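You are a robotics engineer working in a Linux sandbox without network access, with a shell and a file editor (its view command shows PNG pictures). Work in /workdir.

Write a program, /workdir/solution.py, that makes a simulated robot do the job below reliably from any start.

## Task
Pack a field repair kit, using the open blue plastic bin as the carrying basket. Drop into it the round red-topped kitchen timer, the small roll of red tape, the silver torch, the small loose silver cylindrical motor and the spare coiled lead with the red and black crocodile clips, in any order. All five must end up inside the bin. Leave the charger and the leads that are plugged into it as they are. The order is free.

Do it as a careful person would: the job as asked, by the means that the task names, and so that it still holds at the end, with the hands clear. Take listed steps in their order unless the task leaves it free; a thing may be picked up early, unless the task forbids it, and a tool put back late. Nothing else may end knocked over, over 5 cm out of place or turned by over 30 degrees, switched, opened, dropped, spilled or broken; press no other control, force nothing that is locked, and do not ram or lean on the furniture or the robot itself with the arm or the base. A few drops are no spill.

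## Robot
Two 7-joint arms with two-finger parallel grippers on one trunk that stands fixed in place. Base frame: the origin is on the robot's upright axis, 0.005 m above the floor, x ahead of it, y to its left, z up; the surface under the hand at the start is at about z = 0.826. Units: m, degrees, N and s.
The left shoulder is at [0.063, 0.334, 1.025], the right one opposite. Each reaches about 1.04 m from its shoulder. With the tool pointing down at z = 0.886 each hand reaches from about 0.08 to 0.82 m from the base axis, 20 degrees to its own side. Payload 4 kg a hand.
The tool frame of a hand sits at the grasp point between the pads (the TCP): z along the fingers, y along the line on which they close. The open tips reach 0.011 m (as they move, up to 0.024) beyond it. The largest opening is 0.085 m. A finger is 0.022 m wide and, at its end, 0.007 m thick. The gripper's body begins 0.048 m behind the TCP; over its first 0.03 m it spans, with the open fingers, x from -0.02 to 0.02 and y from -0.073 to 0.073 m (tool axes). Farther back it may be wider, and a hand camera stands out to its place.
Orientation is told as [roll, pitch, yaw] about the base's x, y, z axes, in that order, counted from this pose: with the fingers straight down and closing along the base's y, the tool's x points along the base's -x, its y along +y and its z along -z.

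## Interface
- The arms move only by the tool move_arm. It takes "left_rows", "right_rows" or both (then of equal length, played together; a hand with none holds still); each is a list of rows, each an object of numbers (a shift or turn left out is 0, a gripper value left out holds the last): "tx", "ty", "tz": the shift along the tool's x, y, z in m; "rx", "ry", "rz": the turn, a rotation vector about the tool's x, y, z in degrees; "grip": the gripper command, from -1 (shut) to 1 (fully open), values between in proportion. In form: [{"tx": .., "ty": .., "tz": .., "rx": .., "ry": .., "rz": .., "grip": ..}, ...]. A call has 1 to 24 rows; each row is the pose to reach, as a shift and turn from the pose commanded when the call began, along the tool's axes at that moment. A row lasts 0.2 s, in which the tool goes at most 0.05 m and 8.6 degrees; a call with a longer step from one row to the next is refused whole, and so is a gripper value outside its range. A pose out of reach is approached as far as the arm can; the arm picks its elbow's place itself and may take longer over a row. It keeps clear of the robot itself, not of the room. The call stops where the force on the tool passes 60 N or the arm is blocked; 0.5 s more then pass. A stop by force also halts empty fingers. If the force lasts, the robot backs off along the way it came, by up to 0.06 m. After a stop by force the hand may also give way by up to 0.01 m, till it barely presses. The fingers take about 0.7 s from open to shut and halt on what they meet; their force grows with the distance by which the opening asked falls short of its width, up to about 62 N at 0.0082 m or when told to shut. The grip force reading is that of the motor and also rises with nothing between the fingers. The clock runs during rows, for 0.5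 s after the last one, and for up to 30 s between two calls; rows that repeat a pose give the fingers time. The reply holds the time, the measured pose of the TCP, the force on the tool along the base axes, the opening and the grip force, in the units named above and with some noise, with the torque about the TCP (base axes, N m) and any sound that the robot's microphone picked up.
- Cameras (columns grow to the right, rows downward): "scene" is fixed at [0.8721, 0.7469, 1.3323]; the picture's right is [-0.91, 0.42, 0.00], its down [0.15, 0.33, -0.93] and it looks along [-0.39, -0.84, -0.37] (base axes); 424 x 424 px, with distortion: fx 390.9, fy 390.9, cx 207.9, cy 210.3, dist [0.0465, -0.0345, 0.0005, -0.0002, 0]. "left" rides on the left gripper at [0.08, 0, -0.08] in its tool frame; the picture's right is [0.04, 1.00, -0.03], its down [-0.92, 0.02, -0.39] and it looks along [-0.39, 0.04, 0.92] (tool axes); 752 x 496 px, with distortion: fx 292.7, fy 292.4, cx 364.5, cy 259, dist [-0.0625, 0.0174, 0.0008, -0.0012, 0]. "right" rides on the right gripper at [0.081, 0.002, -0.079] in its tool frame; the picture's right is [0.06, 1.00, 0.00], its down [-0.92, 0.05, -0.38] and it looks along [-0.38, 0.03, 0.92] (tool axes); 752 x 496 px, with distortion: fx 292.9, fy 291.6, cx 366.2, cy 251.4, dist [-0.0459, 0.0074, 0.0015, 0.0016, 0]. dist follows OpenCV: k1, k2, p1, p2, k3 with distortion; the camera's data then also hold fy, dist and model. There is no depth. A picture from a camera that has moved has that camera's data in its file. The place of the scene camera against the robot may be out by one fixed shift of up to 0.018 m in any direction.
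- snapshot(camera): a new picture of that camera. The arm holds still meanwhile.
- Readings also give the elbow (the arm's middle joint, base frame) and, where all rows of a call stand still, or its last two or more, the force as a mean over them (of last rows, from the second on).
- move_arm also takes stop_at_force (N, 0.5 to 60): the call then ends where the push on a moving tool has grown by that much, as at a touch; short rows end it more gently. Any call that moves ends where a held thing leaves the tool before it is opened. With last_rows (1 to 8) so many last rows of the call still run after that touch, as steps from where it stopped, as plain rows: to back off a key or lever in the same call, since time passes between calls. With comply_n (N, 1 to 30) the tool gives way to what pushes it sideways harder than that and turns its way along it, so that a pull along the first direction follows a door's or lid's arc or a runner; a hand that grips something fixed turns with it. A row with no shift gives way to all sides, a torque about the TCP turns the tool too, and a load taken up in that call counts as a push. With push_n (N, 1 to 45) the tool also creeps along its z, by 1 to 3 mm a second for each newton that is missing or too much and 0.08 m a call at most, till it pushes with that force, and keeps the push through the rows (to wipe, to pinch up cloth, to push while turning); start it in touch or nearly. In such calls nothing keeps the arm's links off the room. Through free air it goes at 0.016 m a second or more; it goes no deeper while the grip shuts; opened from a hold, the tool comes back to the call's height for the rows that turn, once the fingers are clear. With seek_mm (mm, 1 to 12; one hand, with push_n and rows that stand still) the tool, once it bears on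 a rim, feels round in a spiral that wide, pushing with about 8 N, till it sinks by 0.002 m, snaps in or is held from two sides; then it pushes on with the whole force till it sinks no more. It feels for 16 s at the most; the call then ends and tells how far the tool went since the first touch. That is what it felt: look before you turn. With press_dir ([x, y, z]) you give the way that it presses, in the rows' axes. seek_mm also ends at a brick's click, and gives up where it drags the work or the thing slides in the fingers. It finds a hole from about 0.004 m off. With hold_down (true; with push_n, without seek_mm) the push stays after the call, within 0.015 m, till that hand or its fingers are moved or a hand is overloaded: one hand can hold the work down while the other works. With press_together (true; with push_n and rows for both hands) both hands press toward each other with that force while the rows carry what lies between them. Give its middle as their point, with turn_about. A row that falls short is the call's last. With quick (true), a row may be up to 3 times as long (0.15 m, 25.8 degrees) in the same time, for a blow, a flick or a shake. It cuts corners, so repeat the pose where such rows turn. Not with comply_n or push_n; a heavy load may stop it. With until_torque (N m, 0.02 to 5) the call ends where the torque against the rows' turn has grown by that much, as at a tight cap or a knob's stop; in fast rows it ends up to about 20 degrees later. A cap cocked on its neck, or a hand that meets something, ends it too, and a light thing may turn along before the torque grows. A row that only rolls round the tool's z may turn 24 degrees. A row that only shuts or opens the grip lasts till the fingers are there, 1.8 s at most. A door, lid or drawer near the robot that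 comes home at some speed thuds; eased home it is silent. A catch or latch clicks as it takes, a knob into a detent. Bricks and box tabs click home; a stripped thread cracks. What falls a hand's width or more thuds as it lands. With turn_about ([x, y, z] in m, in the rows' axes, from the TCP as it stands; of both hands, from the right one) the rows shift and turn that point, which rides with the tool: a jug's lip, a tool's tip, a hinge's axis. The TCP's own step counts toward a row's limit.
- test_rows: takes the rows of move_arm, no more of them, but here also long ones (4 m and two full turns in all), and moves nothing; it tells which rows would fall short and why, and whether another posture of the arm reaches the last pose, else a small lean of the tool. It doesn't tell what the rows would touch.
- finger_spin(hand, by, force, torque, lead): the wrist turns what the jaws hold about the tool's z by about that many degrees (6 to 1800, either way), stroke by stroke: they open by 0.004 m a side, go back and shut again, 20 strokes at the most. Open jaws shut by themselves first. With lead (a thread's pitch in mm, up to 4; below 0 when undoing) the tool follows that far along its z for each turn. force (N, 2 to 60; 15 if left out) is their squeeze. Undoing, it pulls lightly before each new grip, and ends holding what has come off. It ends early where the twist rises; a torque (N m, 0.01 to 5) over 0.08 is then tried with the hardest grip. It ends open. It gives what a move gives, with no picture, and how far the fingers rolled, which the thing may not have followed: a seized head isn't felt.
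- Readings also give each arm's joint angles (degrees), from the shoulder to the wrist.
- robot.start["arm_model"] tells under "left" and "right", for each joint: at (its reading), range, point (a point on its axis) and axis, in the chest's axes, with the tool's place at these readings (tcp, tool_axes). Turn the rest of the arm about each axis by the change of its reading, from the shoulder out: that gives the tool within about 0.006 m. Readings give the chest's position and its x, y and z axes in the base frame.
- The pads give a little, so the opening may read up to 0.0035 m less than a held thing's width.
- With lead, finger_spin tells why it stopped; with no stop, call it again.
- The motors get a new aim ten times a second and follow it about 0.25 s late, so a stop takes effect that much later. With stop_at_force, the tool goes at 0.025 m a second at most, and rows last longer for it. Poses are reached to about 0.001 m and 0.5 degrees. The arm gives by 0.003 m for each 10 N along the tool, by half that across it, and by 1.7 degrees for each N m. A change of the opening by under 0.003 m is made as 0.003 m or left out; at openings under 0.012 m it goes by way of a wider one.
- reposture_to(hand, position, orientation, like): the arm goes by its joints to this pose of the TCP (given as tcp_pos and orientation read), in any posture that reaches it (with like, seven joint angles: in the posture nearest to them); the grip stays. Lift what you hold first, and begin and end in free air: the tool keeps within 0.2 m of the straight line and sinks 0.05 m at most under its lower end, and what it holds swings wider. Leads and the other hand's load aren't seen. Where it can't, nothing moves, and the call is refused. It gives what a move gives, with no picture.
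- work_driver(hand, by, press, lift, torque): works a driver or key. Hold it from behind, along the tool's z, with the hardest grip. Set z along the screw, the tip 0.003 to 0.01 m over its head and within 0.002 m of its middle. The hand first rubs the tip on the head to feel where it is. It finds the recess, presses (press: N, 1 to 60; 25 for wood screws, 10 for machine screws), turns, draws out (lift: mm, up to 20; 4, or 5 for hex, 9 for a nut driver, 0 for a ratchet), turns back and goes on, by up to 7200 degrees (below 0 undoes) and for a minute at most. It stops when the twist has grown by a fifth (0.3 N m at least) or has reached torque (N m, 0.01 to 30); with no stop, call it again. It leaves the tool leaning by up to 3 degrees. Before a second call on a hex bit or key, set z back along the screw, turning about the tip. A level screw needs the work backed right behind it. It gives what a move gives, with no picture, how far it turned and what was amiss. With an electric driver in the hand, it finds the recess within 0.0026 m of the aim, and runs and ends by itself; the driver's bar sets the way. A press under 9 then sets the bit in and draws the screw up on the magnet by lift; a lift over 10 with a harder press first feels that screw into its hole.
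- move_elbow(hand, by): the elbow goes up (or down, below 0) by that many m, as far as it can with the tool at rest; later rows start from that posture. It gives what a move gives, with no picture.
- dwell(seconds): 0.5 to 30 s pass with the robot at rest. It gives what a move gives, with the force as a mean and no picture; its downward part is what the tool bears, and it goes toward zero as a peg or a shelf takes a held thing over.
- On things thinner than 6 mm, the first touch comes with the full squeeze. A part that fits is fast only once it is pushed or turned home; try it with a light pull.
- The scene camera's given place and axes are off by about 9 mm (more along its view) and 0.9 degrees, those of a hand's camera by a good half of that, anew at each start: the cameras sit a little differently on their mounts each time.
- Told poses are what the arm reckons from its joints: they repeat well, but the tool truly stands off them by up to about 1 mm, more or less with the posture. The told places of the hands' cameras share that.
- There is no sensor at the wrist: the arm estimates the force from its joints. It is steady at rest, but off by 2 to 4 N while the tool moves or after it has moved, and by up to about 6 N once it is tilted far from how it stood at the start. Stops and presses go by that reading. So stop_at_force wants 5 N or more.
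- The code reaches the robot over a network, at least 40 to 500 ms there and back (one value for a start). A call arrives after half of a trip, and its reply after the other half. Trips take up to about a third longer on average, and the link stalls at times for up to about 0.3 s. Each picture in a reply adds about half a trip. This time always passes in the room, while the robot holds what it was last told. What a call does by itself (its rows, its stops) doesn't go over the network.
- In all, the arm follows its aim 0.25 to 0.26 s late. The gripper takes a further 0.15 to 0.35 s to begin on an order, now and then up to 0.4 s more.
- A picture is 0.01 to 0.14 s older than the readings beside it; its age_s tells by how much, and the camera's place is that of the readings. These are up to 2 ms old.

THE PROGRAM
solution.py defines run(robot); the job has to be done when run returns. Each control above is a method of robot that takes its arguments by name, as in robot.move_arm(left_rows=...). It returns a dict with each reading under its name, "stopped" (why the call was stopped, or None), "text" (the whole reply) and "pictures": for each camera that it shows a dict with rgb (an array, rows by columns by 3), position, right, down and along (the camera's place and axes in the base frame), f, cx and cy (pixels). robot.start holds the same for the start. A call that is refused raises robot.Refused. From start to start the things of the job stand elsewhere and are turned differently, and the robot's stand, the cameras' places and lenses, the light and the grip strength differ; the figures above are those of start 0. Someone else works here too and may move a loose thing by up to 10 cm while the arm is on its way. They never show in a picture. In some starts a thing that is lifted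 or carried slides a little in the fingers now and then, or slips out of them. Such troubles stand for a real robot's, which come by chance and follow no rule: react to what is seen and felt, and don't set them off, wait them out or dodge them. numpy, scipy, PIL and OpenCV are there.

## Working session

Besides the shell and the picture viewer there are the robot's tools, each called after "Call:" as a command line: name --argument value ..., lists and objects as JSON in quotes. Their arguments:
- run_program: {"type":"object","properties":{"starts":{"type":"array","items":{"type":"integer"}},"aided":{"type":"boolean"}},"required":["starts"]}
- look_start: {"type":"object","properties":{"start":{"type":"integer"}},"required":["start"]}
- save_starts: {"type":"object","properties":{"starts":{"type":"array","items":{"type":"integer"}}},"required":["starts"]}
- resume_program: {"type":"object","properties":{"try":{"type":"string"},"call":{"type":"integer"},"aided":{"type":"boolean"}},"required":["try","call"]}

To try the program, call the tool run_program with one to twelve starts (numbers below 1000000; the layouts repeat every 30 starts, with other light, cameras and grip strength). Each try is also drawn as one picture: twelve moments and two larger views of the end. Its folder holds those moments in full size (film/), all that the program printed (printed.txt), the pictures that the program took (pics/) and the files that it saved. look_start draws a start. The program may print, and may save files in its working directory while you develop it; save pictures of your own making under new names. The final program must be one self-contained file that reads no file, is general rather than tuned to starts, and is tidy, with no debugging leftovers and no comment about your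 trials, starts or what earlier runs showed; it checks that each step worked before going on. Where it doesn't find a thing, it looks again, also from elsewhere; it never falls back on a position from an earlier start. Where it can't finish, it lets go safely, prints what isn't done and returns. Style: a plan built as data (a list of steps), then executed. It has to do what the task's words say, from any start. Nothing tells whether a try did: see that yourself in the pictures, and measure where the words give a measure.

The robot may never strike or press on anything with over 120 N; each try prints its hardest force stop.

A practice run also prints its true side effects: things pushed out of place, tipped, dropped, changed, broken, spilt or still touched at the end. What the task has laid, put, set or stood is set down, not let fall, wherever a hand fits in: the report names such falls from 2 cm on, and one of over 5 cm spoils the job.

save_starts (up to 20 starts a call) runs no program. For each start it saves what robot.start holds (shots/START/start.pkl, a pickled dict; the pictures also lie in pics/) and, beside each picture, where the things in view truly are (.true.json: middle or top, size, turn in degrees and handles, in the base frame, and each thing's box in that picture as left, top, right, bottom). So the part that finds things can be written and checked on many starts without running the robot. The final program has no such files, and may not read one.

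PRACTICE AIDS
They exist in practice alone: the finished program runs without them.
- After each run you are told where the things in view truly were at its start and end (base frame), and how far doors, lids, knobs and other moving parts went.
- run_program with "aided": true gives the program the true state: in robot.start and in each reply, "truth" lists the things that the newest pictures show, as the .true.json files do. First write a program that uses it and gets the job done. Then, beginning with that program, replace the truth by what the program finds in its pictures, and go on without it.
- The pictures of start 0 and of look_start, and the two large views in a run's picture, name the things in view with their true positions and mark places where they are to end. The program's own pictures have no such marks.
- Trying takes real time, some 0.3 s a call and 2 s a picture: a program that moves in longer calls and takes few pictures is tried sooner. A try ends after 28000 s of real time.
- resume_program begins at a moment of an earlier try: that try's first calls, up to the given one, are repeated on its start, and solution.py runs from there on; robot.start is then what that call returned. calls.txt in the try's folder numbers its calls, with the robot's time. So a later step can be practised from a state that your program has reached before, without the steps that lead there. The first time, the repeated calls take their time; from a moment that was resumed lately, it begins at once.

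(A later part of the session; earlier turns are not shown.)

```bash
cd /workdir && cat src/b_vision.py
```

```text
# ---------------------------------------------------------------- colours

def ramp(value, zero, one):
    return np.clip((value - zero) / (one - zero), 0, 1)


def tints(rgb):
    """Red and blue against green, as logarithms, and the brightness."""
    r, g, b = np.moveaxis(cv2.GaussianBlur(rgb.astype(np.float32), (0, 0), 0.7) + 4, -1, 0)
    return np.log(r / g), np.log(b / g), np.maximum(np.maximum(r, g), b)


def is_mat(rgb):
    red, blue, _ = tints(rgb)
    return (red < -0.27) & (blue > -0.25) & (blue < 0.36)


def colour_maps(view):
    """For each colour that matters, how well each pixel fits it (0 to 255)."""
    red, blue, light = tints(view.rgb)
    warmth = red - blue
    maps = {"red": ramp(red - 0.85 * np.abs(blue), 0.14, 0.3),
            "blue": ramp(blue, 0.3, 0.42) * ramp(red, 0.1, -0.05),
            "bluish": ramp(blue, 0.05, 0.5),
            "mat": ramp(red, -0.18, -0.32) * ramp(blue, 0.42, 0.32)}
    wooden = (warmth > 0.2) & (red > 0) & (maps["red"] == 0) & view.clear
    wood_warmth = np.clip(np.median(warmth[wooden]), 0.25, 0.55) if wooden.mean() > 0.04 else 0.42
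    light = light / np.median(np.r_[0.75 * light[wooden], light[(maps["mat"] == 1) & view.clear], 120])
    warm = ramp(warmth, 0.35 * wood_warmth, 0.7 * wood_warmth)
    grey = (1 - warm) * ramp(red, -0.28, -0.16) * ramp(blue, 0.32, 0.2) * ramp(red + blue, -0.32, -0.2)
    maps["red"] *= ramp(light, 0.28, 0.48)
    maps["dark"] = ramp(light, 0.6, 0.42) * ramp(red, -0.65, -0.4) * (1 - maps["red"])
    maps["wood"] = warm * (1 - maps["red"]) * ramp(red, -0.1, -0.03) * ramp(light, 0.25, 0.4)
    maps["grey"] = grey * (1 - maps["red"]) * ramp(light, 0.5, 0.7)
    maps["shiny"] = maps["grey"] * ramp(light, 0.6, 1.0)
    maps["cord"] = maps["red"] + maps["dark"]
    maps = {name: np.round(255 * value).astype(np.uint8) for name, value in maps.items()}
    printed = (255 * ramp(red + blue, -0.12, -0.22) * ramp(red, 0.16, 0.08)).astype(np.uint8)
    closed = cv2.morphologyEx(maps["mat"], cv2.MORPH_CLOSE, disc(7))
    maps["mat"] = np.maximum(maps["mat"], np.minimum(closed, printed))
    return maps


def disc(radius):
    return cv2.getStructuringElement(cv2.MORPH_ELLIPSE, (2 * int(round(radius)) + 1,) * 2)


def mosaic(views, grid, z, scene):
    """The views' colour maps merged on a level plane, each cell mostly from straight above it."""
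    points = grid.points(z).astype(np.float32)
    total, maps = np.zeros(grid.shape, np.float32), {}
    for view in views:
        pixels = view.project(points).astype(np.float32)
        clear = view.clear & ~view.silhouette(scene.bin.panels() if scene.bin else [], grow=2)
        weight = cv2.remap(clear.astype(np.float32), pixels, None, cv2.INTER_NEAREST)
        weight *= ((view.place[2] - z) / np.linalg.norm(points - view.place, axis=-1)) ** 16
        total += weight
        for name, values in view.colours.items():
            maps[name] = maps.get(name, 0) + weight * cv2.remap(values, pixels, None, cv2.INTER_LINEAR)
    maps = {name: values / (255 * total + 1e-20) for name, values in maps.items()}
    maps["seen"] = (total > 0).astype(np.float32)
    off_mat = np.ones(grid.shape, np.float32)
    if scene.mat_corners is not None:
        cv2.fillConvexPoly(off_mat, np.round(grid.index(scene.mat_corners)[:, ::-1]).astype(np.int32), 0)
    maps["bench"] = np.minimum(maps["mat"] + maps["wood"] * off_mat, 1)
    return maps


def largest_patch(mask):
    labels, count = ndimage.label(mask)
    return labels == 1 + np.bincount(labels.ravel())[1:].argmax() if count else mask


def enclosing_box(grid, mask):
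    """Middle, length, width and angle of the smallest rectangle round some cells."""
    centre, (a, b), angle = cv2.minAreaRect(grid.place(*np.nonzero(mask)).astype(np.float32))
    return (centre, a, b, angle) if a > b else (centre, b, a, angle + 90)


def find_mat(views, scene):
    """The corners of a rectangle just inside the cutting mat."""
    grid = replace(BENCH, cell=0.004)
    mat = (mosaic(views, grid, scene.z, scene)["mat"] > 0.7).astype(np.uint8)
    centre, length, width, angle = enclosing_box(grid, largest_patch(cv2.morphologyEx(mat, cv2.MORPH_OPEN, disc(3))))
    return cv2.boxPoints((centre, (length - 0.03, width - 0.03), angle))


# ---------------------------------------------------------------- the things

@dataclass
class Shape:
    """How a thing of nominal size looks from above, and how it is handled.

    Its own x runs along it. `marks` holds (colour, weight, points): the weighted mean colours
    at these points add up to 1 where the thing fits perfectly.
    """
    solid: np.ndarray               # points on its surface
    marks: list
    level: float                    # height of the outline that is seen from above
    least_fit: float
    grips: list                     # (x, y, width, turns of the hand from the thing's x, cost)
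    tip_height: float = 0.002       # of the finger tips in a grip
    colours: tuple = ()             # those that it shows on any face
    surround: np.ndarray = None     # points that a larger thing with a similar part would cover
    round: bool = False
    draw: float = 0.0               # how far it is drawn lengthwise before it is lifted, as a cord may lie across it
    most_tipping: float = 35.0      # as it is let go
    most_fall: float = 0.03


def mm(*numbers):
    return np.reshape(numbers, (-1, 2)) / 1000


def circle(radius):
    return np.array([direction(angle)[:2] for angle in range(0, 360, 10)]) * radius / 1000


def oblong(x0, x1, half_width):
    return mm(x0, -half_width, x1, -half_width, x1, half_width, x0, half_width)


def band(polygon, nearest, farthest, step=1.0):
    """Points between two distances (mm) from a polygon's edge; inside counts below 0."""
    contour = (polygon * 1000).astype(np.float32)
    radius = np.linalg.norm(contour, axis=1).max() + max(farthest, 0)
    ticks = np.arange(-radius, radius, step)
    points = np.stack(np.meshgrid(ticks, ticks), -1).reshape(-1, 2) @ about_z(31)[:2, :2]
    depth = np.array([-cv2.pointPolygonTest(contour, point, True) for point in points.tolist()])
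    return points[(depth >= nearest) & (depth <= farthest)] / 1000


def prism(polygon, height):
    """Points on the foot and the top of an upright prism."""
    face = np.vstack([np.linspace(a, b, int(np.linalg.norm(b - a) / 0.008) + 1, endpoint=False)
                      for a, b in zip(polygon, np.roll(polygon, 1, axis=0))] + [band(polygon, -99, -3, 7)])
    return np.vstack([np.column_stack([face, np.full(len(face), z)]) for z in (0, height)])


def timer_shape():
    top = circle(31.5)
    marks = [("red", 0.5, band(top, -99, -14, 3)), ("red", 0.5, band(top, -6, 0)), ("red", -0.6, band(top, 0, 7))]
    return Shape(prism(top, 0.063), marks, level=0.05, least_fit=0.82, grips=[(0, 0, 0.063, ANY_TURN, 0)],
                 tip_height=0.018, colours=("red", "grey"), round=True, most_tipping=12, most_fall=0.012)


def tape_shape():
    roll = circle(30.5)
    marks = [("red", 1.0, band(roll, -9, 0)), ("red", -0.8, band(roll, 0, 7)), ("red", -0.8, band(roll, -99, -12, 3))]
    return Shape(prism(roll, 0.019), marks, level=0.017, least_fit=0.7, grips=[(0, 0, 0.06, ANY_TURN, 0)],
                 colours=("red",), round=True)


def torch_shape():
    side = mm(-89, 15, 22, 15, 48, 23.5, 89, 23.5)
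    body = np.vstack([side, side[::-1] * [1, -1]])
    gleam = body * [1, 0.85]
    marks = [("shiny", 0.3, band(gleam, -99, 0, 2)), ("grey", 0.4, band(gleam, -7, 0, 1.5)),
             ("shiny", -0.6, band(gleam, 0, 7, 1.5)), ("bench", 0.25, band(body, 3, 14, 3)),
             ("dark", 0.05, band(oblong(-2, 17, 6), -99, 0))]
    solid = np.vstack([np.column_stack([np.full(12, x), circle(1000 * np.interp(x, *side.T))[::3]])
                       + (0.019 + 0.05 * x) * UP for x in np.linspace(-0.089, 0.089, 23)])
    grips = [(x, 0, 0.031, (0, 180), cost) for x, cost in ((0.004, 0), (-0.012, 1), (-0.028, 3), (-0.048, 8))]
    return Shape(solid, marks, level=0.025, least_fit=0.69, grips=grips, colours=("grey",))


def motor_shape():
    can, body = oblong(-13.5, 9.5, 11), oblong(-13.5, 13.5, 11)
    marks = [("grey", 0.6, band(can, -99, 0, 0.7)), ("grey", -0.5, band(can, 0, 4, 0.7)),
             ("bench", 0.3, band(body, 4, 10)), ("grey", 0.1, band(oblong(-21, -14.5, 1), -99, 0, 0.5)),
             ("bench", -0.1, band(oblong(10, 13, 10), -99, 0, 0.7))]
    grips = [(0, 0, 0.022, (0, 180), 0), (-0.0045, 0, 0.036, (90, 270), 12)]
    return Shape(np.vstack([prism(body, 0.016), [-0.0225, 0, 0.008]]), marks, level=0.016, least_fit=0.76,
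                 grips=grips, colours=("grey", "dark"), surround=band(body, 6, 14, 2))


def lead_shape(side):
    """The hank with its clips at the wide end; `side` is -1 when it lies on its back."""
    hank = [1, side] * mm(-48, 2, -46, 7, -30, 11, -14, 13, 15, 17, 28, 19.5, 35, 17, 38, 8, 42, -2, 42, -10,
                          36, -14, 20, -15.5, 8, -14, -2, -9, -13, -3, -22, -5, -36, -9, -43, -8, -46, -4)
    clip = [1, side] * mm(-12, 0, -12, 6, 36, 7.5, 34, 3, 42, -2, 42, -10, 20, -10.5, 5, -7.5)
    marks = [("cord", 0.6, band(hank, -99, 0, 1.2)), ("cord", -0.5, band(hank, 0, 6, 1.2)),
             ("red", 0.25, band(clip, -99, 0)), ("dark", 0.15, band(hank, -4, 0))]
    grips = [(x, 0.002 * side, 0.036, (0, 180), cost) for x, cost in ((0.027, 0), (0.032, 1.5), (0.022, 2))]
    grips += [(0.026, 0.002 * side, 0.038, (-20, 20, 160, 200), 10),
              (-0.032, 0.001 * side, 0.021, (10 * side, 180 + 10 * side), 8)]
    return Shape(prism(hank, 0.017), marks, level=0.011, least_fit=0.73, grips=grips, tip_height=-0.002,
                 colours=("cord",), surround=band(hank, 5, 14, 2), draw=0.065)


def lump_shape(length, width, height):
    """A thing that lies on an unusual face, as a plain block."""
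    outline = oblong(-500 * length, 500 * length, 500 * width)
    core = band(0.6 * outline, -99, 0)
    return Shape(prism(outline, height), [("seen", 1, core), ("bench", -1, core)], level=0.7 * height, least_fit=0.8,
                 grips=[(0, 0, width, (0, 180), 0)] + [(0, 0, length, (90, 270), 12)] * bool(length < 0.074),
                 tip_height=max(height - max(0.026, 0.7 * width), 0))


ANY_TURN = range(0, 360, 15)
SHAPES = {"torch": [torch_shape()], "timer": [timer_shape()], "tape": [tape_shape()],
          "lead": [lead_shape(1), lead_shape(-1)], "motor": [motor_shape()]}
BENCH = Grid(np.array([0.6, 0.0]), (0.47, 0.75), 0.002)     # what the arms can work on


@dataclass
class Thing:
    """A shape where it was found on the bench."""
    shape: Shape
    centre: np.ndarray
    angle: float
    scale: float = 1.0
    fit: float = 0.0

    def place(self, points):
        return self.centre[:2] + self.scale * np.asarray(points) @ about_z(self.angle)[:2, :2].T

    def near(self, others, distance):
        return any(apart(self.centre, other.centre) < distance for other in others)

    @property
    def body(self):
        return self.centre + self.scale * self.shape.solid @ about_z(self.angle).T

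    @property
    def size(self):
        return self.scale * np.ptp(self.shape.solid, axis=0)

    @property
    def certainty(self):
        return self.fit - self.shape.least_fit


class Closeup:
    """A fine mosaic round a thing."""

    def __init__(self, thing, views, scene):
        self.grid = Grid(thing.centre, (0.6 * thing.size[0] + 0.035,) * 2, 0.0007)
        self.maps = mosaic(views, self.grid, thing.centre[2] + thing.shape.level, scene)
        bulky = (self.maps["seen"] - self.maps["bench"] > 0.5).astype(np.uint8)
        self.maps["bulky"] = cv2.morphologyEx(bulky, cv2.MORPH_OPEN, disc(9)).astype(np.float32)

    def mean(self, colour, thing, points):
        return ndimage.map_coordinates(self.maps[colour], self.grid.index(thing.place(points)).T, order=1).mean()

    def fit(self, thing, least_seen=0.7):
        return sum(weight * self.mean(colour, thing, points) / max(self.mean("seen", thing, points), least_seen)
                   for colour, weight, points in thing.shape.marks)


def rough_fits(shape, maps, grid, z):
    """The best few places and angles of a shape in a mosaic."""
    best, best_angle = np.full(grid.shape, -9.0, np.float32), np.zeros(grid.shape)
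    radius = int(1.1 * max(np.linalg.norm(points, axis=1).max() for _, _, points in shape.marks) / grid.cell) + 2
    for angle, scale in ([(0, 0.9), (0, 1.0), (0, 1.1)] if shape.round else [(a, 0.96) for a in range(0, 360, 12)]):
        kernels = {}
        for colour, weight, points in shape.marks:
            cells = np.round(scale * points @ about_z(angle)[:2, :2].T / grid.cell).astype(int) + radius
            kernel = kernels.setdefault(colour, np.zeros((2 * radius + 1,) * 2, np.float32))
            np.add.at(kernel, tuple(cells.T), weight / len(points))
        fit = sum(cv2.filter2D(maps[colour], -1, kernel, borderType=cv2.BORDER_CONSTANT)
                  for colour, kernel in kernels.items())
        best_angle[fit > best] = angle
        best = np.maximum(best, fit)
    peaks = np.argwhere((best == ndimage.maximum_filter(best, radius)) & (best > shape.least_fit - 0.41))
    peaks = sorted(map(tuple, peaks), key=lambda peak: -best[peak])[:5]
    return [Thing(shape, at_height(grid.place(*peak), z), best_angle[peak]) for peak in peaks]


def fine_fit(rough, views, scene):
    closeup, shape = Closeup(rough, views, scene), rough.shape

    def thing_at(x):
        return Thing(shape, rough.centre + at_height(x / 1000, 0), rough.angle + x[2],
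                     float(np.clip(1 + x[3] / 100, 0.8, 1.22)))

    def descend(start):
        return optimize.minimize(lambda x: -closeup.fit(thing_at(x)), start, method="Nelder-Mead", options={
            "initial_simplex": start + np.vstack([np.zeros(4), np.diag([3.0, 3, 6, 5])]), "xatol": 0.2, "fatol": 1e-3})

    turns = (0,) if shape.round else (0, 180) if rough.size[0] > 2 * rough.size[1] else (0, 90, 180, 270)
    result = descend(min((descend(np.array([0, 0, turn, -3.0])) for turn in turns), key=lambda r: r.fun).x)
    thing = thing_at(result.x)
    attached = 0 if shape.surround is None else ramp(closeup.mean("bulky", thing, shape.surround), 0.01, 0.07)
    return replace(thing, fit=-result.fun - 0.1 * attached)


def sightings(kind, views, scene, grid):
    """What looks like a thing of this kind within a grid, best first."""
    maps = mosaic(views, grid, scene.z + SHAPES[kind][0].level, scene)
    found = [fine_fit(rough, views, scene)
             for shape in SHAPES[kind] for rough in rough_fits(shape, maps, grid, scene.z)]
    return sorted(found, key=lambda thing: -thing.certainty)


def strays(kind, views, scene, grid):
    """What is new on the bench, stands free, and has the colours of this kind and the size of one of its faces."""
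    shape = SHAPES[kind][0]
    size = np.ptp(shape.solid, axis=0)
    faces = [face for face in itertools.permutations(size) if face[2] < 2 * max(face[:2])]
    maps = mosaic(views, grid, scene.z + 0.6 * np.median(size), scene)
    bare = scene.obstacles(without=kind).at(grid.points(0)) < scene.z + 0.004
    distance = grid.cell * ndimage.distance_transform_edt(bare)
    new = ((maps["seen"] - maps["bench"] > 0.5) & (distance > 0.005)).astype(np.uint8)
    labels, count = ndimage.label(cv2.morphologyEx(new, cv2.MORPH_OPEN, disc(0.004 / grid.cell)))
    found = []
    for patch in (labels == label for label in range(1, count + 1)):
        centre, length, width, angle = enclosing_box(grid, patch)
        misfit, face = min((np.abs(np.log((np.array([length, width]) + grid.cell) / face[:2])).max(), face)
                           for face in faces)
        ring = np.abs(grid.cell * ndimage.distance_transform_edt(~patch) - 0.007) < 0.003
        free = maps["bench"][ring].sum() > 0.75 * maps["seen"][ring].sum() and distance[patch].mean() > 0.012
        coloured = sum(maps[colour][patch].mean() for colour in shape.colours) > 0.6 > maps["dark"][patch].mean()
        if misfit < 0.45 and free and coloured:
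            found.append(Thing(lump_shape(*face), at_height(centre, scene.z), angle, fit=0.9 - 0.2 * misfit))
    return sorted(found, key=lambda thing: -thing.certainty)


def still_there(thing, view, scene):
    """False if the view shows the thing's place and the thing isn't at it."""
    closeup, face = Closeup(thing, [view], scene), thing.shape.marks[0][2]
    seen = closeup.mean("seen", thing, face)
    shifts = itertools.product((-0.003, 0, 0.003), (-0.003, 0, 0.003), [0])
    return seen < 0.3 or any(
        closeup.mean("bench", trial, face) < 0.15 * seen and closeup.fit(trial, least_seen=0.05) > 0.5 * thing.fit
        for trial in (replace(thing, centre=thing.centre + shift) for shift in shifts))


# ---------------------------------------------------------------- the bin

FRONT_SHARE = 0.54          # height of the bin's low front wall against that of the others


@dataclass
class Bin:
    """The bin by its rim; its own x runs from the middle of its foot toward the low front wall."""
    centre: np.ndarray
    angle: float
    length: float
    width: float
    height: float

    def to_base(self, points):
        return np.asarray(points) @ about_z(self.angle).T + self.centre

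    def to_local(self, points):
        return (np.asarray(points) - self.centre) @ about_z(self.angle)

    @property
    def rim_z(self):
        return self.centre[2] + self.height

    @property
    def walls(self):
        """The left, right, front and back wall's upper edge: its distances from the middle and its heights."""
        return (np.array([self.width, self.width, self.length - 0.005, self.length]) / 2,
                self.height * np.array([1, 1, FRONT_SHARE, 1]))

    def gaps(self, points):
        """How far points lie outside of each wall."""
        x, y, _ = self.to_local(points).T
        return np.array([y, -y, x, -x]).T - self.walls[0]

    def facing(self, point):
        """The wall that faces a point, and the way out from that wall."""
        side = self.gaps(point).argmax()
        return side, direction(self.angle + (90, -90, 0, 180)[side])

    def rim(self, outward=0.0):
        """Points along each wall's upper edge."""
        run = np.linspace(-0.45, 0.45, 24)
        (left, right, front, back), heights = self.walls[0] + outward, self.walls[1]
        lines = [(run * self.length, left), (run * self.length, -right),
                 (front, 0.8 * run * self.width), (-back, run * self.width)]
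        return self.to_base([np.column_stack(np.broadcast_arrays(*line, z)) for line, z in zip(lines, heights)])

    def panels(self):
        """Points round each wall and round the floor."""
        top = np.array([[1, -1, 2], [1, 1, 2], [-1, 1, 2], [-1, -1, 2]]) * [self.length, self.width, self.height] / 2
        edges = [np.linspace(a, b, 12) for a, b in zip(top, np.roll(top, -1, axis=0))]
        feet = [edge * [0.95, 0.93, 0] for edge in edges]
        edges[0] = edges[0] * [0.98, 1, FRONT_SHARE]
        walls = [np.linspace(foot, edge, 5) for foot, edge in zip(feet, edges)]
        return [self.to_base(np.vstack(points)) for points in walls + [feet]]

    def envelope(self, berth=0.0):
        """Points round the whole bin and some room beside it."""
        return np.vstack(replace(self, length=self.length + 2 * berth, width=self.width + 2 * berth).panels())


def rough_bin(views, scene):
    """The bin as the largest patch that is blue from all sides, a rim's height over the bench."""
    height, grid = scene.bin.height if scene.bin else 0.115, replace(BENCH, cell=0.004)
    points, blue, seen = grid.points(scene.z + height), 0.0, 0.0
    for view in views:
        mask = cv2.morphologyEx((view.colours["blue"] > 127).astype(np.uint8), cv2.MORPH_OPEN, disc(2))
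        for contour in cv2.findContours(mask, cv2.RETR_EXTERNAL, cv2.CHAIN_APPROX_SIMPLE)[0]:
            cv2.fillConvexPoly(mask, cv2.convexHull(contour), 1)
        blue += view.sample(mask & view.clear, points)
        seen += view.sample(view.clear, points)
    patch = largest_patch(blue > 0.7 * seen + 0.1)
    if patch.sum() * grid.cell ** 2 < 0.015:
        return None
    centre, length, width, angle = enclosing_box(grid, patch)
    return Bin(at_height(centre, scene.z), angle, length, width, height)


def rim_pixels(box, view, search):
    """Where the blue ends near each wall's expected edge, if that wall is seen from within."""
    offsets = np.arange(-search - 0.004, search + 0.004, 0.0005)
    lines = box.rim()[:, :, None] + (box.rim(1.0) - box.rim())[:, :, None] * offsets[:, None]
    blue, clear = view.sample(view.colours["bluish"], lines) / 255, view.sample(view.clear, lines) > 0.99
    fall = -ndimage.gaussian_filter1d(blue, 2, axis=2, order=1)
    fall[~ndimage.minimum_filter1d(clear, 13, axis=2)] = 0
    fall[(np.roll(blue, 7, axis=2) < 0.69) | (np.roll(blue, -7, axis=2) > 0.69)] = 0
    fall[..., :8] = fall[..., -8:] = 0
    within = box.gaps(view.place) < 0.005
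    return [(side, view.project(lines[side, k, fall[side, k].argmax()]))
            for side, k in np.argwhere(fall.max(axis=2) > 0.027) if within[side]]


def fit_rim(box, views, sized, searches):
    """The bin fitted to the edges in the views, and the number of edge points on each of its walls."""
    def changed(x):
        return Bin(box.centre + [x[0], x[1], 0], box.angle + 500 * x[2],
                   box.length + x[3], box.width + x[4], box.height + x[5])

    def errors(x):
        trial = changed(x)
        distances, heights = trial.walls
        origins, ways = trial.to_local(places), rays @ about_z(trial.angle)
        hits = origins + ways * ((heights[sides] - origins[:, 2]) / ways[:, 2])[:, None]
        gaps = np.abs(np.where(sides < 2, hits[:, 1], hits[:, 0])) - distances[sides]
        return np.r_[gaps, x * ([0.01] * 3 + [100 if sized else 0.05] * 3)] / 0.001

    for search in searches:
        edges = [(view, *zip(*found)) for view in views if (found := rim_pixels(box, view, search))]
        if not edges:
            return box, np.zeros(4)
        sides = np.concatenate([sides for _, sides, _ in edges])
        places = np.vstack([np.tile(view.place, (len(pixels), 1)) for view, _, pixels in edges])
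        rays = np.vstack([view.rays(pixels) for view, _, pixels in edges])
        fit = optimize.least_squares(errors, np.zeros(6), loss="soft_l1", x_scale=0.001)
        box = changed(fit.x)
    return box, np.bincount(sides[np.abs(fit.fun[:-6]) < 1.5], minlength=4)


def find_bin(views, scene):
    """The bin in these views, or None. A size that the scene already holds is kept."""
    rough = rough_bin(views, scene)
    if rough is None:
        return None
    sized = scene.bin is not None
    starts = [replace(scene.bin or rough, centre=rough.centre, angle=rough.angle + turn) for turn in (0, 180)]
    fits = [fit_rim(start, views, sized, (0.03, 0.012, 0.005)) for start in starts]
    box, support = min(fits, key=lambda fit: bin_mismatch(fit[0], views))
    plausible = 0.17 < box.length < 0.3 and 0.11 < box.width < 0.2 and 0.08 < box.height < 0.17
    pinned = support.reshape(2, 2).max(axis=1).min() >= 10 and support.sum() >= 36 and (sized or support.min() >= 16)
    return box if plausible and pinned else None


def bin_mismatch(box, views):
    """The number of pixels in which the bin's walls and the blue in the views disagree."""
    return sum(((view.silhouette(box.panels()) != (view.colours["blue"] > 127)) & view.clear).sum() for view in views)


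def bin_shifted(box, before, after):
    """Whether blue and bench have changed places round the bin between two pictures of the fixed camera."""
    blue, bench = ([sum(view.colours[name].astype(int) for name in names) > 200 for view in (before, after)]
                   for names in (["blue"], ["mat", "wood"]))
    swapped = ndimage.binary_opening((blue[0] & bench[1]) | (bench[0] & blue[1]), np.ones((2, 2)))
    return swapped[after.silhouette(box.panels(), grow=25)].sum() > 0.012 * after.silhouette(box.panels()).sum() + 10
```

```bash
cd /workdir && cat src/c_scene.py src/d_arm.py src/e_plan.py
```

```text
# ---------------------------------------------------------------- the bench as heights

BIN_GRID = Grid(np.zeros(2), (0.34, 0.3), 0.002)    # in the bin's frame


@dataclass
class Relief:
    """The height of what stands in each cell of a grid."""
    grid: Grid
    heights: np.ndarray

    def at(self, points):
        cells = np.clip(np.round(self.grid.index(points)).astype(int), 0, np.array(self.grid.shape) - 1)
        return self.heights[cells[..., 0], cells[..., 1]]

    def overlap(self, points):
        """How far each point lies under the relief."""
        return self.at(points) - points[..., 2]

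    def resting(self, places, points):
        """For each place, the lift that the points need to stay over the relief when shifted there."""
        stride = [self.grid.shape[1], 1]
        starts = np.round(self.grid.index(places)).astype(int) @ stride
        offsets = np.round(points[:, :2] / self.grid.cell).astype(int) @ stride
        return (self.heights.take(starts[:, None] + offsets, mode="clip") - points[:, 2].astype(np.float32)).max(axis=1)

    def grown(self, margin):
        return Relief(self.grid, cv2.dilate(self.heights, disc(margin / self.grid.cell)))

    def with_blocks(self, bodies):
        heights = self.heights.copy()
        for body in bodies:
            cells = footprint(self.grid, body)
            heights[cells] = np.maximum(heights[cells], body[:, 2].max())
        return Relief(self.grid, heights)


def footprint(grid, body, margin=0.0):
    mask = np.zeros(grid.shape, np.uint8)
    cv2.fillConvexPoly(mask, cv2.convexHull(np.round(grid.index(body)[:, ::-1]).astype(np.int32)), 1)
    return cv2.dilate(mask, disc(margin / grid.cell)) > 0


class Scene:
    """What is known of the bench, whose mat has the height z."""

    def __init__(self, z):
        self.z, self.mat_corners, self.bin = z, None, None
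        self.clutter = Relief(BENCH, np.full(BENCH.shape, z, np.float32))
        self.things = {}                                    # those of the job's things that lie on the bench
        self.contents = np.zeros(BIN_GRID.shape, bool)      # where the bin's floor is taken

    def obstacles(self, without=None, clutter=None):
        bodies = [thing.body for kind, thing in self.things.items() if kind != without]
        *walls, floor = self.bin.panels()
        return (clutter or self.clutter).with_blocks(bodies + walls + [floor + 0.6 * self.bin.height * UP])


def heights_by_thickness(taken, cell, steps):
    """Heights for the taken cells; `steps` pairs the least thickness of a patch with the height assumed for it."""
    heights = np.zeros(taken.shape, np.float32)
    for thickness, height in steps:
        heights[cv2.morphologyEx(taken.astype(np.uint8), cv2.MORPH_OPEN, disc(thickness / 2 / cell)) > 0] = height
    return heights


def find_clutter(views, scene, grid):
    """All that is neither bench nor one of the job's things."""
    maps = mosaic(views, grid, scene.z + 0.008, scene)
    taken = maps["seen"] - maps["bench"] > 0.55
    for thing in scene.things.values():
        taken &= ~footprint(grid, thing.body, 0.002 + 4 * thing.size[2] ** 2)
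    steps = ((0.0025, 0.008), (0.009, 0.014), (0.014, 0.024), (0.028, 0.036), (0.07, 0.05))
    return Relief(grid, heights_by_thickness(taken, grid.cell, steps) + np.float32(scene.z))


def find_contents(views, box):
    """The cells of the bin's floor that are clearly less blue than the bin."""
    points = BIN_GRID.points(0.025)
    floor = (np.abs(points[..., :2]) < np.array([box.length, box.width]) / 2 - 0.008).all(axis=-1)
    taken = np.zeros(BIN_GRID.shape, bool)
    for view in views:
        blue, clear = (view.sample(image, box.to_base(points)) for image in (tints(view.rgb)[1], view.clear))
        shown = floor & (clear > 0.99)
        taken |= shown & (blue < 0.65 * np.percentile(np.r_[blue[shown], 0.5], 80))
    return ndimage.binary_dilation(ndimage.binary_erosion(ndimage.binary_closing(taken, disc(2)), disc(1)), disc(2))


def bin_relief(box, contents=None):
    """The bin's floor, walls and contents, in its own frame. The back wall has a lip."""
    x, y, _ = np.moveaxis(BIN_GRID.points(0), -1, 0)
    side, front, back = box.width / 2 - np.abs(y), box.length / 2 - x, box.length / 2 + x
    heights = np.full(BIN_GRID.shape, 0.005, np.float32)
    if contents is not None:
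        steps = ((0, 0.02), (0.02, 0.033), (0.036, 0.047), (0.056, 0.065))
        heights += heights_by_thickness(contents, BIN_GRID.cell, steps)
    heights[(side < 0.007) | (front < 0.008) | (back < 0.01)] = FRONT_SHARE * box.height
    wall = (side < 0.005) | (back < 0.017) | ((front < 0.008) & (side < 0.015))
    heights[wall & (np.minimum(side, np.minimum(front, back)) > -0.003)] = box.height
    return Relief(BIN_GRID, heights)


# ---------------------------------------------------------------- arms

class Setback(Exception):
    """A step did not work as planned."""


class Arm:
    """One arm: its readings, its reach and its moves."""

    def __init__(self, robot, hand):
        self.robot, self.hand = robot, hand
        self.side = 1 if hand == "left" else -1
        self.reading = robot.start
        self.mount = np.zeros(6)
        self.squeezing = False
        self.load = None            # outline of the held thing, in the tool frame
        model = robot.start["arm_model"][hand]
        joints = np.array([model["point"][1], model["point"][3], model["point"][5], model["tcp"]])
        self.upper, self.fore, self.palm = np.linalg.norm(np.diff(joints, axis=0), axis=1)
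        self.shoulder = at_height(model["point"][0], joints[0, 2]) + robot.start["chest position"]

    def read(self, name):
        return np.array(self.reading[f"{self.hand}_{name}"], float)

    @property
    def pose(self):
        axes = Rotation.from_euler("xyz", self.read("orientation"), degrees=True).as_matrix() @ TOOL_DOWN
        return Pose.of(self.read("tcp_pos"), axes)

    @property
    def opening(self):
        return float(np.clip(self.read("opening"), 0, FULL_OPENING))

    @property
    def empty(self):
        return self.opening < 0.006

    @property
    def wound_up(self):
        """Whether a joint has drifted toward its end. With a load, more of that is put up with."""
        return np.abs(self.read("joint angles")[[0, 2, 4]]).max() > (100 if self.load is None else 165)

    def body(self):
        """Points of the hand and its load, in the tool frame."""
        hand = hand_points(round(self.opening, 3))
        return hand if self.load is None else np.vstack([hand, self.load])

    def outward(self, point):
        return bearing(point - self.shoulder)

    def unwound(self, pose):
        """The pose's heading within the one turn that the wrist has."""
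        outward = self.outward(pose.point)
        return outward + wrap(pose.heading - outward)

    def posture(self, pose):
        """Joint angles for a pose with the elbow up; None where a joint would be near its end."""
        axes = pose.axes
        wrist = pose.point - self.palm * axes[:, 2] - self.shoulder
        span = np.linalg.norm(wrist)
        if not 0.27 < span < self.upper + self.fore - 0.012:
            return None
        elbow = np.arccos((span ** 2 - self.upper ** 2 - self.fore ** 2) / (2 * self.upper * self.fore))
        lift = np.arccos(wrist[2] / span) - np.arcsin(self.fore * np.sin(elbow) / span)
        turn = np.arctan2(wrist[1], wrist[0])
        local = Rotation.from_euler("ZY", [turn, lift + elbow]).as_matrix().T @ axes
        sign = 1 if local[0, 2] > 0 else -1
        twist, bend = np.arctan2(sign * local[1, 2], sign * local[0, 2]), sign * np.arccos(min(local[2, 2], 1))
        roll = np.arctan2(-sign * local[2, 1], sign * local[2, 0])
        angles = np.degrees([-self.side * turn, lift, 0, elbow, self.side * twist, bend, self.side * roll])
        turned = max(abs(angles[6]), abs(wrap(pose.heading - self.outward(pose.point))))
        return angles if abs(angles[5]) < 113 and turned < 150 else None

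    def reaches(self, *poses):
        return all(self.posture(pose) is not None for pose in poses)

    def eased(self, pose):
        """The pose, tipped outward or inward by as little as brings it within reach, with nothing lower than before."""
        axis, body = direction(self.outward(pose.point) - 90), self.body()
        for angle in sorted(range(-21, 46, 3), key=abs):
            trial = Pose.of(pose.point, Rotation.from_rotvec(angle * axis, degrees=True).as_matrix() @ pose.axes)
            trial = trial.moved(max(pose.carry(body)[:, 2].min() - trial.carry(body)[:, 2].min(), 0) * UP)
            if self.reaches(trial):
                return trial
        return pose

    def path(self, waypoints, step=0.03, turn=7.0):
        """Closely spaced poses from the present one through the waypoints."""
        corners = [np.r_[p.point, self.unwound(p), p.tilt, p.lean] for p in [self.pose] + waypoints]
        poses = []
        for a, b in zip(corners, corners[1:]):
            count = int(np.ceil(max(np.linalg.norm((b - a)[:3]) / step, np.abs(b - a)[3:].sum() / turn, 1)))
            poses += [Pose(p[:3], *p[3:]) for p in np.linspace(a, b, count + 1)[1:]]
        return poses

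    def follow(self, waypoints, step, **options):
        """Moves through the waypoints. Gives the reason if the move was stopped, else None."""
        ahead = [self.eased(pose) for pose in self.path(waypoints + waypoints[-1:] * 2, step, 7.5)]
        while ahead:
            here, ahead = self.pose, self.path(ahead, step + 0.005, 8.0)
            part, ahead, rows = ahead[:24], ahead[24:], []
            for pose in part:
                turn = Rotation.from_matrix(here.axes.T @ pose.axes).as_rotvec(degrees=True)
                values = np.r_[(pose.point - here.point) @ here.axes, turn].tolist()
                rows.append(dict(zip(("tx", "ty", "tz", "rx", "ry", "rz"), values)))
            self.reading = self.robot.move_arm(**{f"{self.hand}_rows": rows}, **options)
            if self.load is not None and self.empty:
                raise Setback("the fingers no longer hold it")
            if self.reading["stopped"]:
                return self.reading["stopped"]
            if np.linalg.norm(self.pose.point - part[-1].point) > 0.012:
                return "the arm fell short"
        return None

    def go(self, waypoints, step=0.035, **options):
        stopped = self.follow(waypoints, step, **options)
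        if stopped:
            raise Setback(stopped)

    def set_opening(self, opening):
        row = {"grip": float(np.clip(2 * opening / FULL_OPENING - 1, -1, 1))}
        self.reading = self.robot.move_arm(**{f"{self.hand}_rows": [row] * 3})
        self.squeezing = opening == 0

    def reposture(self, pose):
        angles = Rotation.from_matrix(pose.axes @ TOOL_DOWN).as_euler("xyz", degrees=True)
        self.reading = self.robot.reposture_to(hand=self.hand, position=pose.point.tolist(),
                                               orientation=angles.tolist(), like=self.posture(pose).tolist())

    def look(self):
        picture = self.robot.snapshot(camera=self.hand)["pictures"][self.hand]
        bodies = [points for name, points in hand_parts(self.opening) if name != "camera"]
        if self.load is not None:
            bodies.append(self.load)
        return View(picture, self.mount, [self.pose.carry(body) for body in bodies])


def viewing_pose(target, distance, heading, slant, aside):
    """The tool pose that shows `target` above the fingers and `aside` of them, seen `slant` off the vertical."""
    pose = Pose(np.zeros(3), heading, CAMERA_LEAN - 10 + slant, aside)
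    sight = Pose(np.zeros(3), heading, slant).axes[:, 2]
    return pose.moved(target - distance * sight - pose.axes @ [0.08, 0.0, -0.078])


# ---------------------------------------------------------------- planning

@cache
def hand_points(*openings):
    return np.vstack([points for opening in openings for _, points in hand_parts(opening)])


def underside(points, cell):
    """The lowest of the points in each cell of a level grid."""
    points = points[np.argsort(points[:, 2])]
    return points[np.unique(np.round(points[:, :2] / cell).astype(int) @ [1000, 1], return_index=True)[1]]


def plan_view(arm, target, distance, aside, scene):
    """The pose from which the hand's camera sees a point most nearly from above."""
    body, obstacles = arm.body(), scene.obstacles().with_blocks([scene.bin.envelope()]).grown(0.02)
    choices = itertools.product((0, 0.04, 0.08, 0.14), range(-120, 121, 30), range(-16, 57, 4))
    for farther, turn, slant in sorted(choices, key=lambda c: 60 * c[0] + abs(c[1]) / 20 + abs(c[2])):
        pose = viewing_pose(target, distance + farther, arm.outward(target) + turn, slant, aside)
        if arm.reaches(pose, pose.moved(0.02 * UP)) and obstacles.overlap(pose.carry(body)).max() < -0.03:
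            return pose
    raise Setback("there is no place to look from")


def plan_route(arm, goal, scene):
    """Waypoints along the straight line to a place safely over a pose, rising over what is in the way.

    A load is kept low. An empty hand gives the bin a wide berth, as someone may move it meanwhile.
    """
    envelope = scene.bin.envelope(0.085 if arm.load is None else 0.005)
    body, obstacles = arm.body(), scene.obstacles().with_blocks([envelope]).grown(0.025)
    poses = [arm.pose] + arm.path([goal])
    heights = []
    for pose in poses:
        z = pose.point[2] + obstacles.overlap(pose.carry(body)).max() + CLEARANCE
        if arm.load is None or pose is poses[0] or pose is poses[-1]:
            z = max(z, pose.point[2])
        heights.append(next((h for h in z + np.arange(0, 0.2, 0.02) if arm.reaches(pose.at_height(h))), z))
    heights = np.minimum(np.maximum.accumulate(heights), np.maximum.accumulate(heights[::-1])[::-1])
    if arm.load is not None or np.abs(np.diff(heights)).max() > 0.035:
        heights = ndimage.maximum_filter1d(heights, 3 if arm.load is None else 5)
    return [pose.at_height(z) for pose, z in zip(poses, heights)]


@dataclass
class Grasp:
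    pose: Pose
    place: np.ndarray       # on the thing, between the finger tips
    width: float
    opening: float
    cost: float
    blocked: bool = False   # by the bin


def grasp_choices(arm, thing, failed):
    """The grasps of a thing that the arm reaches, costed without regard to what lies round it."""
    for x, y, width, turns, cost in thing.shape.grips:
        width *= thing.scale
        place = at_height(thing.place([x, y]), thing.centre[2] + thing.shape.tip_height - 0.001 * min(len(failed), 3))
        for turn, tilt, lean, play in itertools.product(turns, range(-30, 56, 5), range(-18, 19, 6), (0.022, 0.012)):
            opening = min(width + play, FULL_OPENING)
            upper_tip = thing.shape.tip_height + ((opening + width) / 2 + 0.007) * np.sin(np.radians(abs(lean)))
            if lean and upper_tip > 0.65 * thing.size[2]:
                continue
            pose = Pose(np.zeros(3), thing.angle + turn, tilt, lean)
            tips = pose.carry([[a * 0.011, b * (gap / 2 + 0.007), tip_reach(gap)]
                               for a in (1, -1) for b in (1, -1) for gap in (width, opening)])
            pose = pose.moved(place - at_height((tip_reach(width) - 0.009) * pose.axes[:, 2], tips[:, 2].min()))
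            twist = abs(wrap(pose.heading - arm.outward(place)))
            effort = ((tilt - 10) / 15) ** 2 + abs(lean) / 3 + (twist / 130) ** 2 + 2 * (play < 0.02)
            repeats = sum(apart(place, old.place) < 0.003 and abs(wrap(pose.heading - old.pose.heading, 180)) < 40
                          for old in failed)
            yield Grasp(pose, place, width, opening, cost + effort + 5 * repeats)


def plan_grasp(arm, thing, obstacles, box, failed):
    """The grasp that keeps best clear of the obstacles and of those that failed; None if the thing is out of reach."""
    margins = [(obstacles.grown(margin), weight) for margin, weight in ((0.002, 1200), (0.006, 250), (0.014, 60))]
    walls = Relief(obstacles.grid, obstacles.heights * footprint(obstacles.grid, box.envelope())).grown(0.002)
    best = None
    for grasp in sorted(grasp_choices(arm, thing, failed), key=lambda choice: choice.cost):
        if best and grasp.cost > best.cost:
            break
        if arm.reaches(grasp.pose, grasp.pose.moved(0.08 * UP)):
            points = grasp.pose.carry(hand_points(round(grasp.opening, 3)))
            for relief, weight in margins:
                standing = relief.at(points) > thing.centre[2] + 0.004
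                grasp.cost += weight * min((relief.overlap(points[standing]) + 0.003).max(initial=0), 0.04)
            grasp.blocked = bool(walls.overlap(points).max() > -0.002)
            grasp.cost += 40 * grasp.blocked
            if not best or grasp.cost < best.cost:
                best = grasp
    return best


def plan_exit(arm, thing, grasp, obstacles, box):
    """Waypoints that take a gripped thing out from under the bin's rim or a cord, and then up."""
    start, shift = arm.pose.moved(0.007 * UP), np.zeros(3)
    if box.gaps(thing.body).max(axis=1).min() < 0.012:
        shift = 0.015 * box.facing(thing.centre)[1]
    else:
        way = direction(thing.angle) * np.sign((grasp.place - thing.centre) @ direction(thing.angle))
        body = start.carry(arm.body())
        leading = body[((body - grasp.place) @ way > -0.01) | (body[:, 2] > thing.centre[2] + 0.04)]
        for distance in np.arange(0.01, thing.shape.draw + 0.001, 0.005):
            if obstacles.overlap(leading + (distance + 0.005) * way).max() > 0.006:
                break
            shift = distance * way
    return [start, start.moved(shift), start.moved(shift + 0.02 * UP)]


def plan_straddle(arms, box, side, shift):
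    """An arm and a pose with the fingers astride the middle of a wall, from which to push it."""
    choices = [(arm, Pose(box.rim(-0.01)[side].mean(axis=0), bearing(shift) + turn, tilt))
               for arm, turn, tilt in itertools.product(arms, (90, -90), (0, 15, -15))]
    for arm, pose in sorted(choices, key=lambda c: abs(apart(c[0].shoulder, c[1].point) - 0.4) + abs(c[1].tilt) / 100):
        if arm.reaches(pose, pose.moved(shift)):
            return arm, pose
    raise Setback("the bin's wall is out of reach")


def crowding(box, outlines, x):
    """For each outline on the bin's floor, how far it reaches into the room for a round thing at x, by either wall."""
    y = box.width / 2 - 0.045
    gaps = [np.linalg.norm(outlines[..., :2] - spot, axis=-1).min(axis=1) for spot in ((x, y), (x, -y))]
    return np.maximum(0.042 - np.maximum(*gaps), 0)


def plan_release(arm, shape, upright, scene, margin):
    """The pose in which to let go of the load: low in the bin, beside its contents and clear of the walls.

    `upright` is the tool-frame direction that pointed up as the thing was gripped.
    """
    box = scene.bin
    walls, filled = bin_relief(box), bin_relief(box, scene.contents)
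    snug, roomy = (Relief(BIN_GRID, np.maximum(walls.grown(gap).heights, filled.grown(gap / 2).heights))
                   for gap in (margin, margin + 0.004))
    floor = np.array([box.length, box.width]) / 2 - 0.011
    spots = Grid(np.zeros(2), floor, 0.004).points(0.0).reshape(-1, 3)
    hand = hand_points(round(arm.opening, 3), round(min(arm.opening + RELEASE_PLAY, FULL_OPENING), 3))
    choices = []
    for heading, tilt, lean in itertools.product(range(0, 360, 10), range(-30, 46, 10), range(-32, 33, 8)):
        pose = Pose(np.zeros(3), heading, tilt, lean)
        tipping = np.degrees(np.arccos(min((pose.axes @ upright)[2], 1))) / shape.most_tipping
        twist = abs(wrap(box.angle + heading - arm.outward(box.centre))) / 150
        if tipping > 1 or twist > 1:
            continue
        load = pose.carry(arm.load)
        low, high, middle = load.min(axis=0), load.max(axis=0), load.mean(axis=0)
        places = spots[((spots + low)[:, :2] > -floor).all(axis=1) & ((spots + high)[:, :2] < floor).all(axis=1)]
        if not len(places):
            continue
        settled = underside(Rotation.align_vectors([UP], [pose.axes @ upright])[0].apply(load - middle) + middle, 0.006)
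        rest = filled.resting(places, settled)
        fingers = pose.carry(hand) - 0.004 * UP
        body = underside(np.vstack([load, fingers[fingers[:, 2] < low[2] + box.height]]), 0.005)
        z = snug.resting(places, body)
        fall, perch = np.maximum(z - rest, 0), rest + settled[:, 2].min()
        at_front = ramp(places[:, 0] + middle[0], 0, box.length / 2)
        cost = (0.25 * fall + np.maximum(fall - shape.most_fall, 0) + (1 + at_front) * perch
                + 0.006 * tipping ** 2 + 0.003 * twist ** 2)
        if "timer" in scene.things:
            outlines = places[:, None] + underside(settled, 0.012)
            cost += 2.5 * crowding(box, outlines, box.length / 2 - 0.06) + crowding(box, outlines, 0.07 - box.length / 2)
        else:
            cost -= 0.1 * np.linalg.norm((places + middle)[:, :2], axis=1)
        best = np.argsort(cost)[:60]
        cost[best] += 0.5 * np.clip(roomy.resting(places[best], body) - z[best], 0, 0.012)
        choices += [(cost[k], places[k] + z[k] * UP, pose) for k in best]
    for _, place, pose in sorted(choices, key=lambda choice: choice[0]):
        pose = replace(pose, point=box.to_base(place), heading=box.angle + pose.heading)
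        if arm.reaches(pose) and arm.reaches(over_rim(arm, pose, box)):
            return pose
    raise Setback("the arm finds no way into the bin")


def over_rim(arm, pose, box):
    """The pose raised until hand and load are above the bin."""
    return pose.moved((box.rim_z + CLEARANCE - pose.carry(arm.body())[:, 2].min()) * UP)
```

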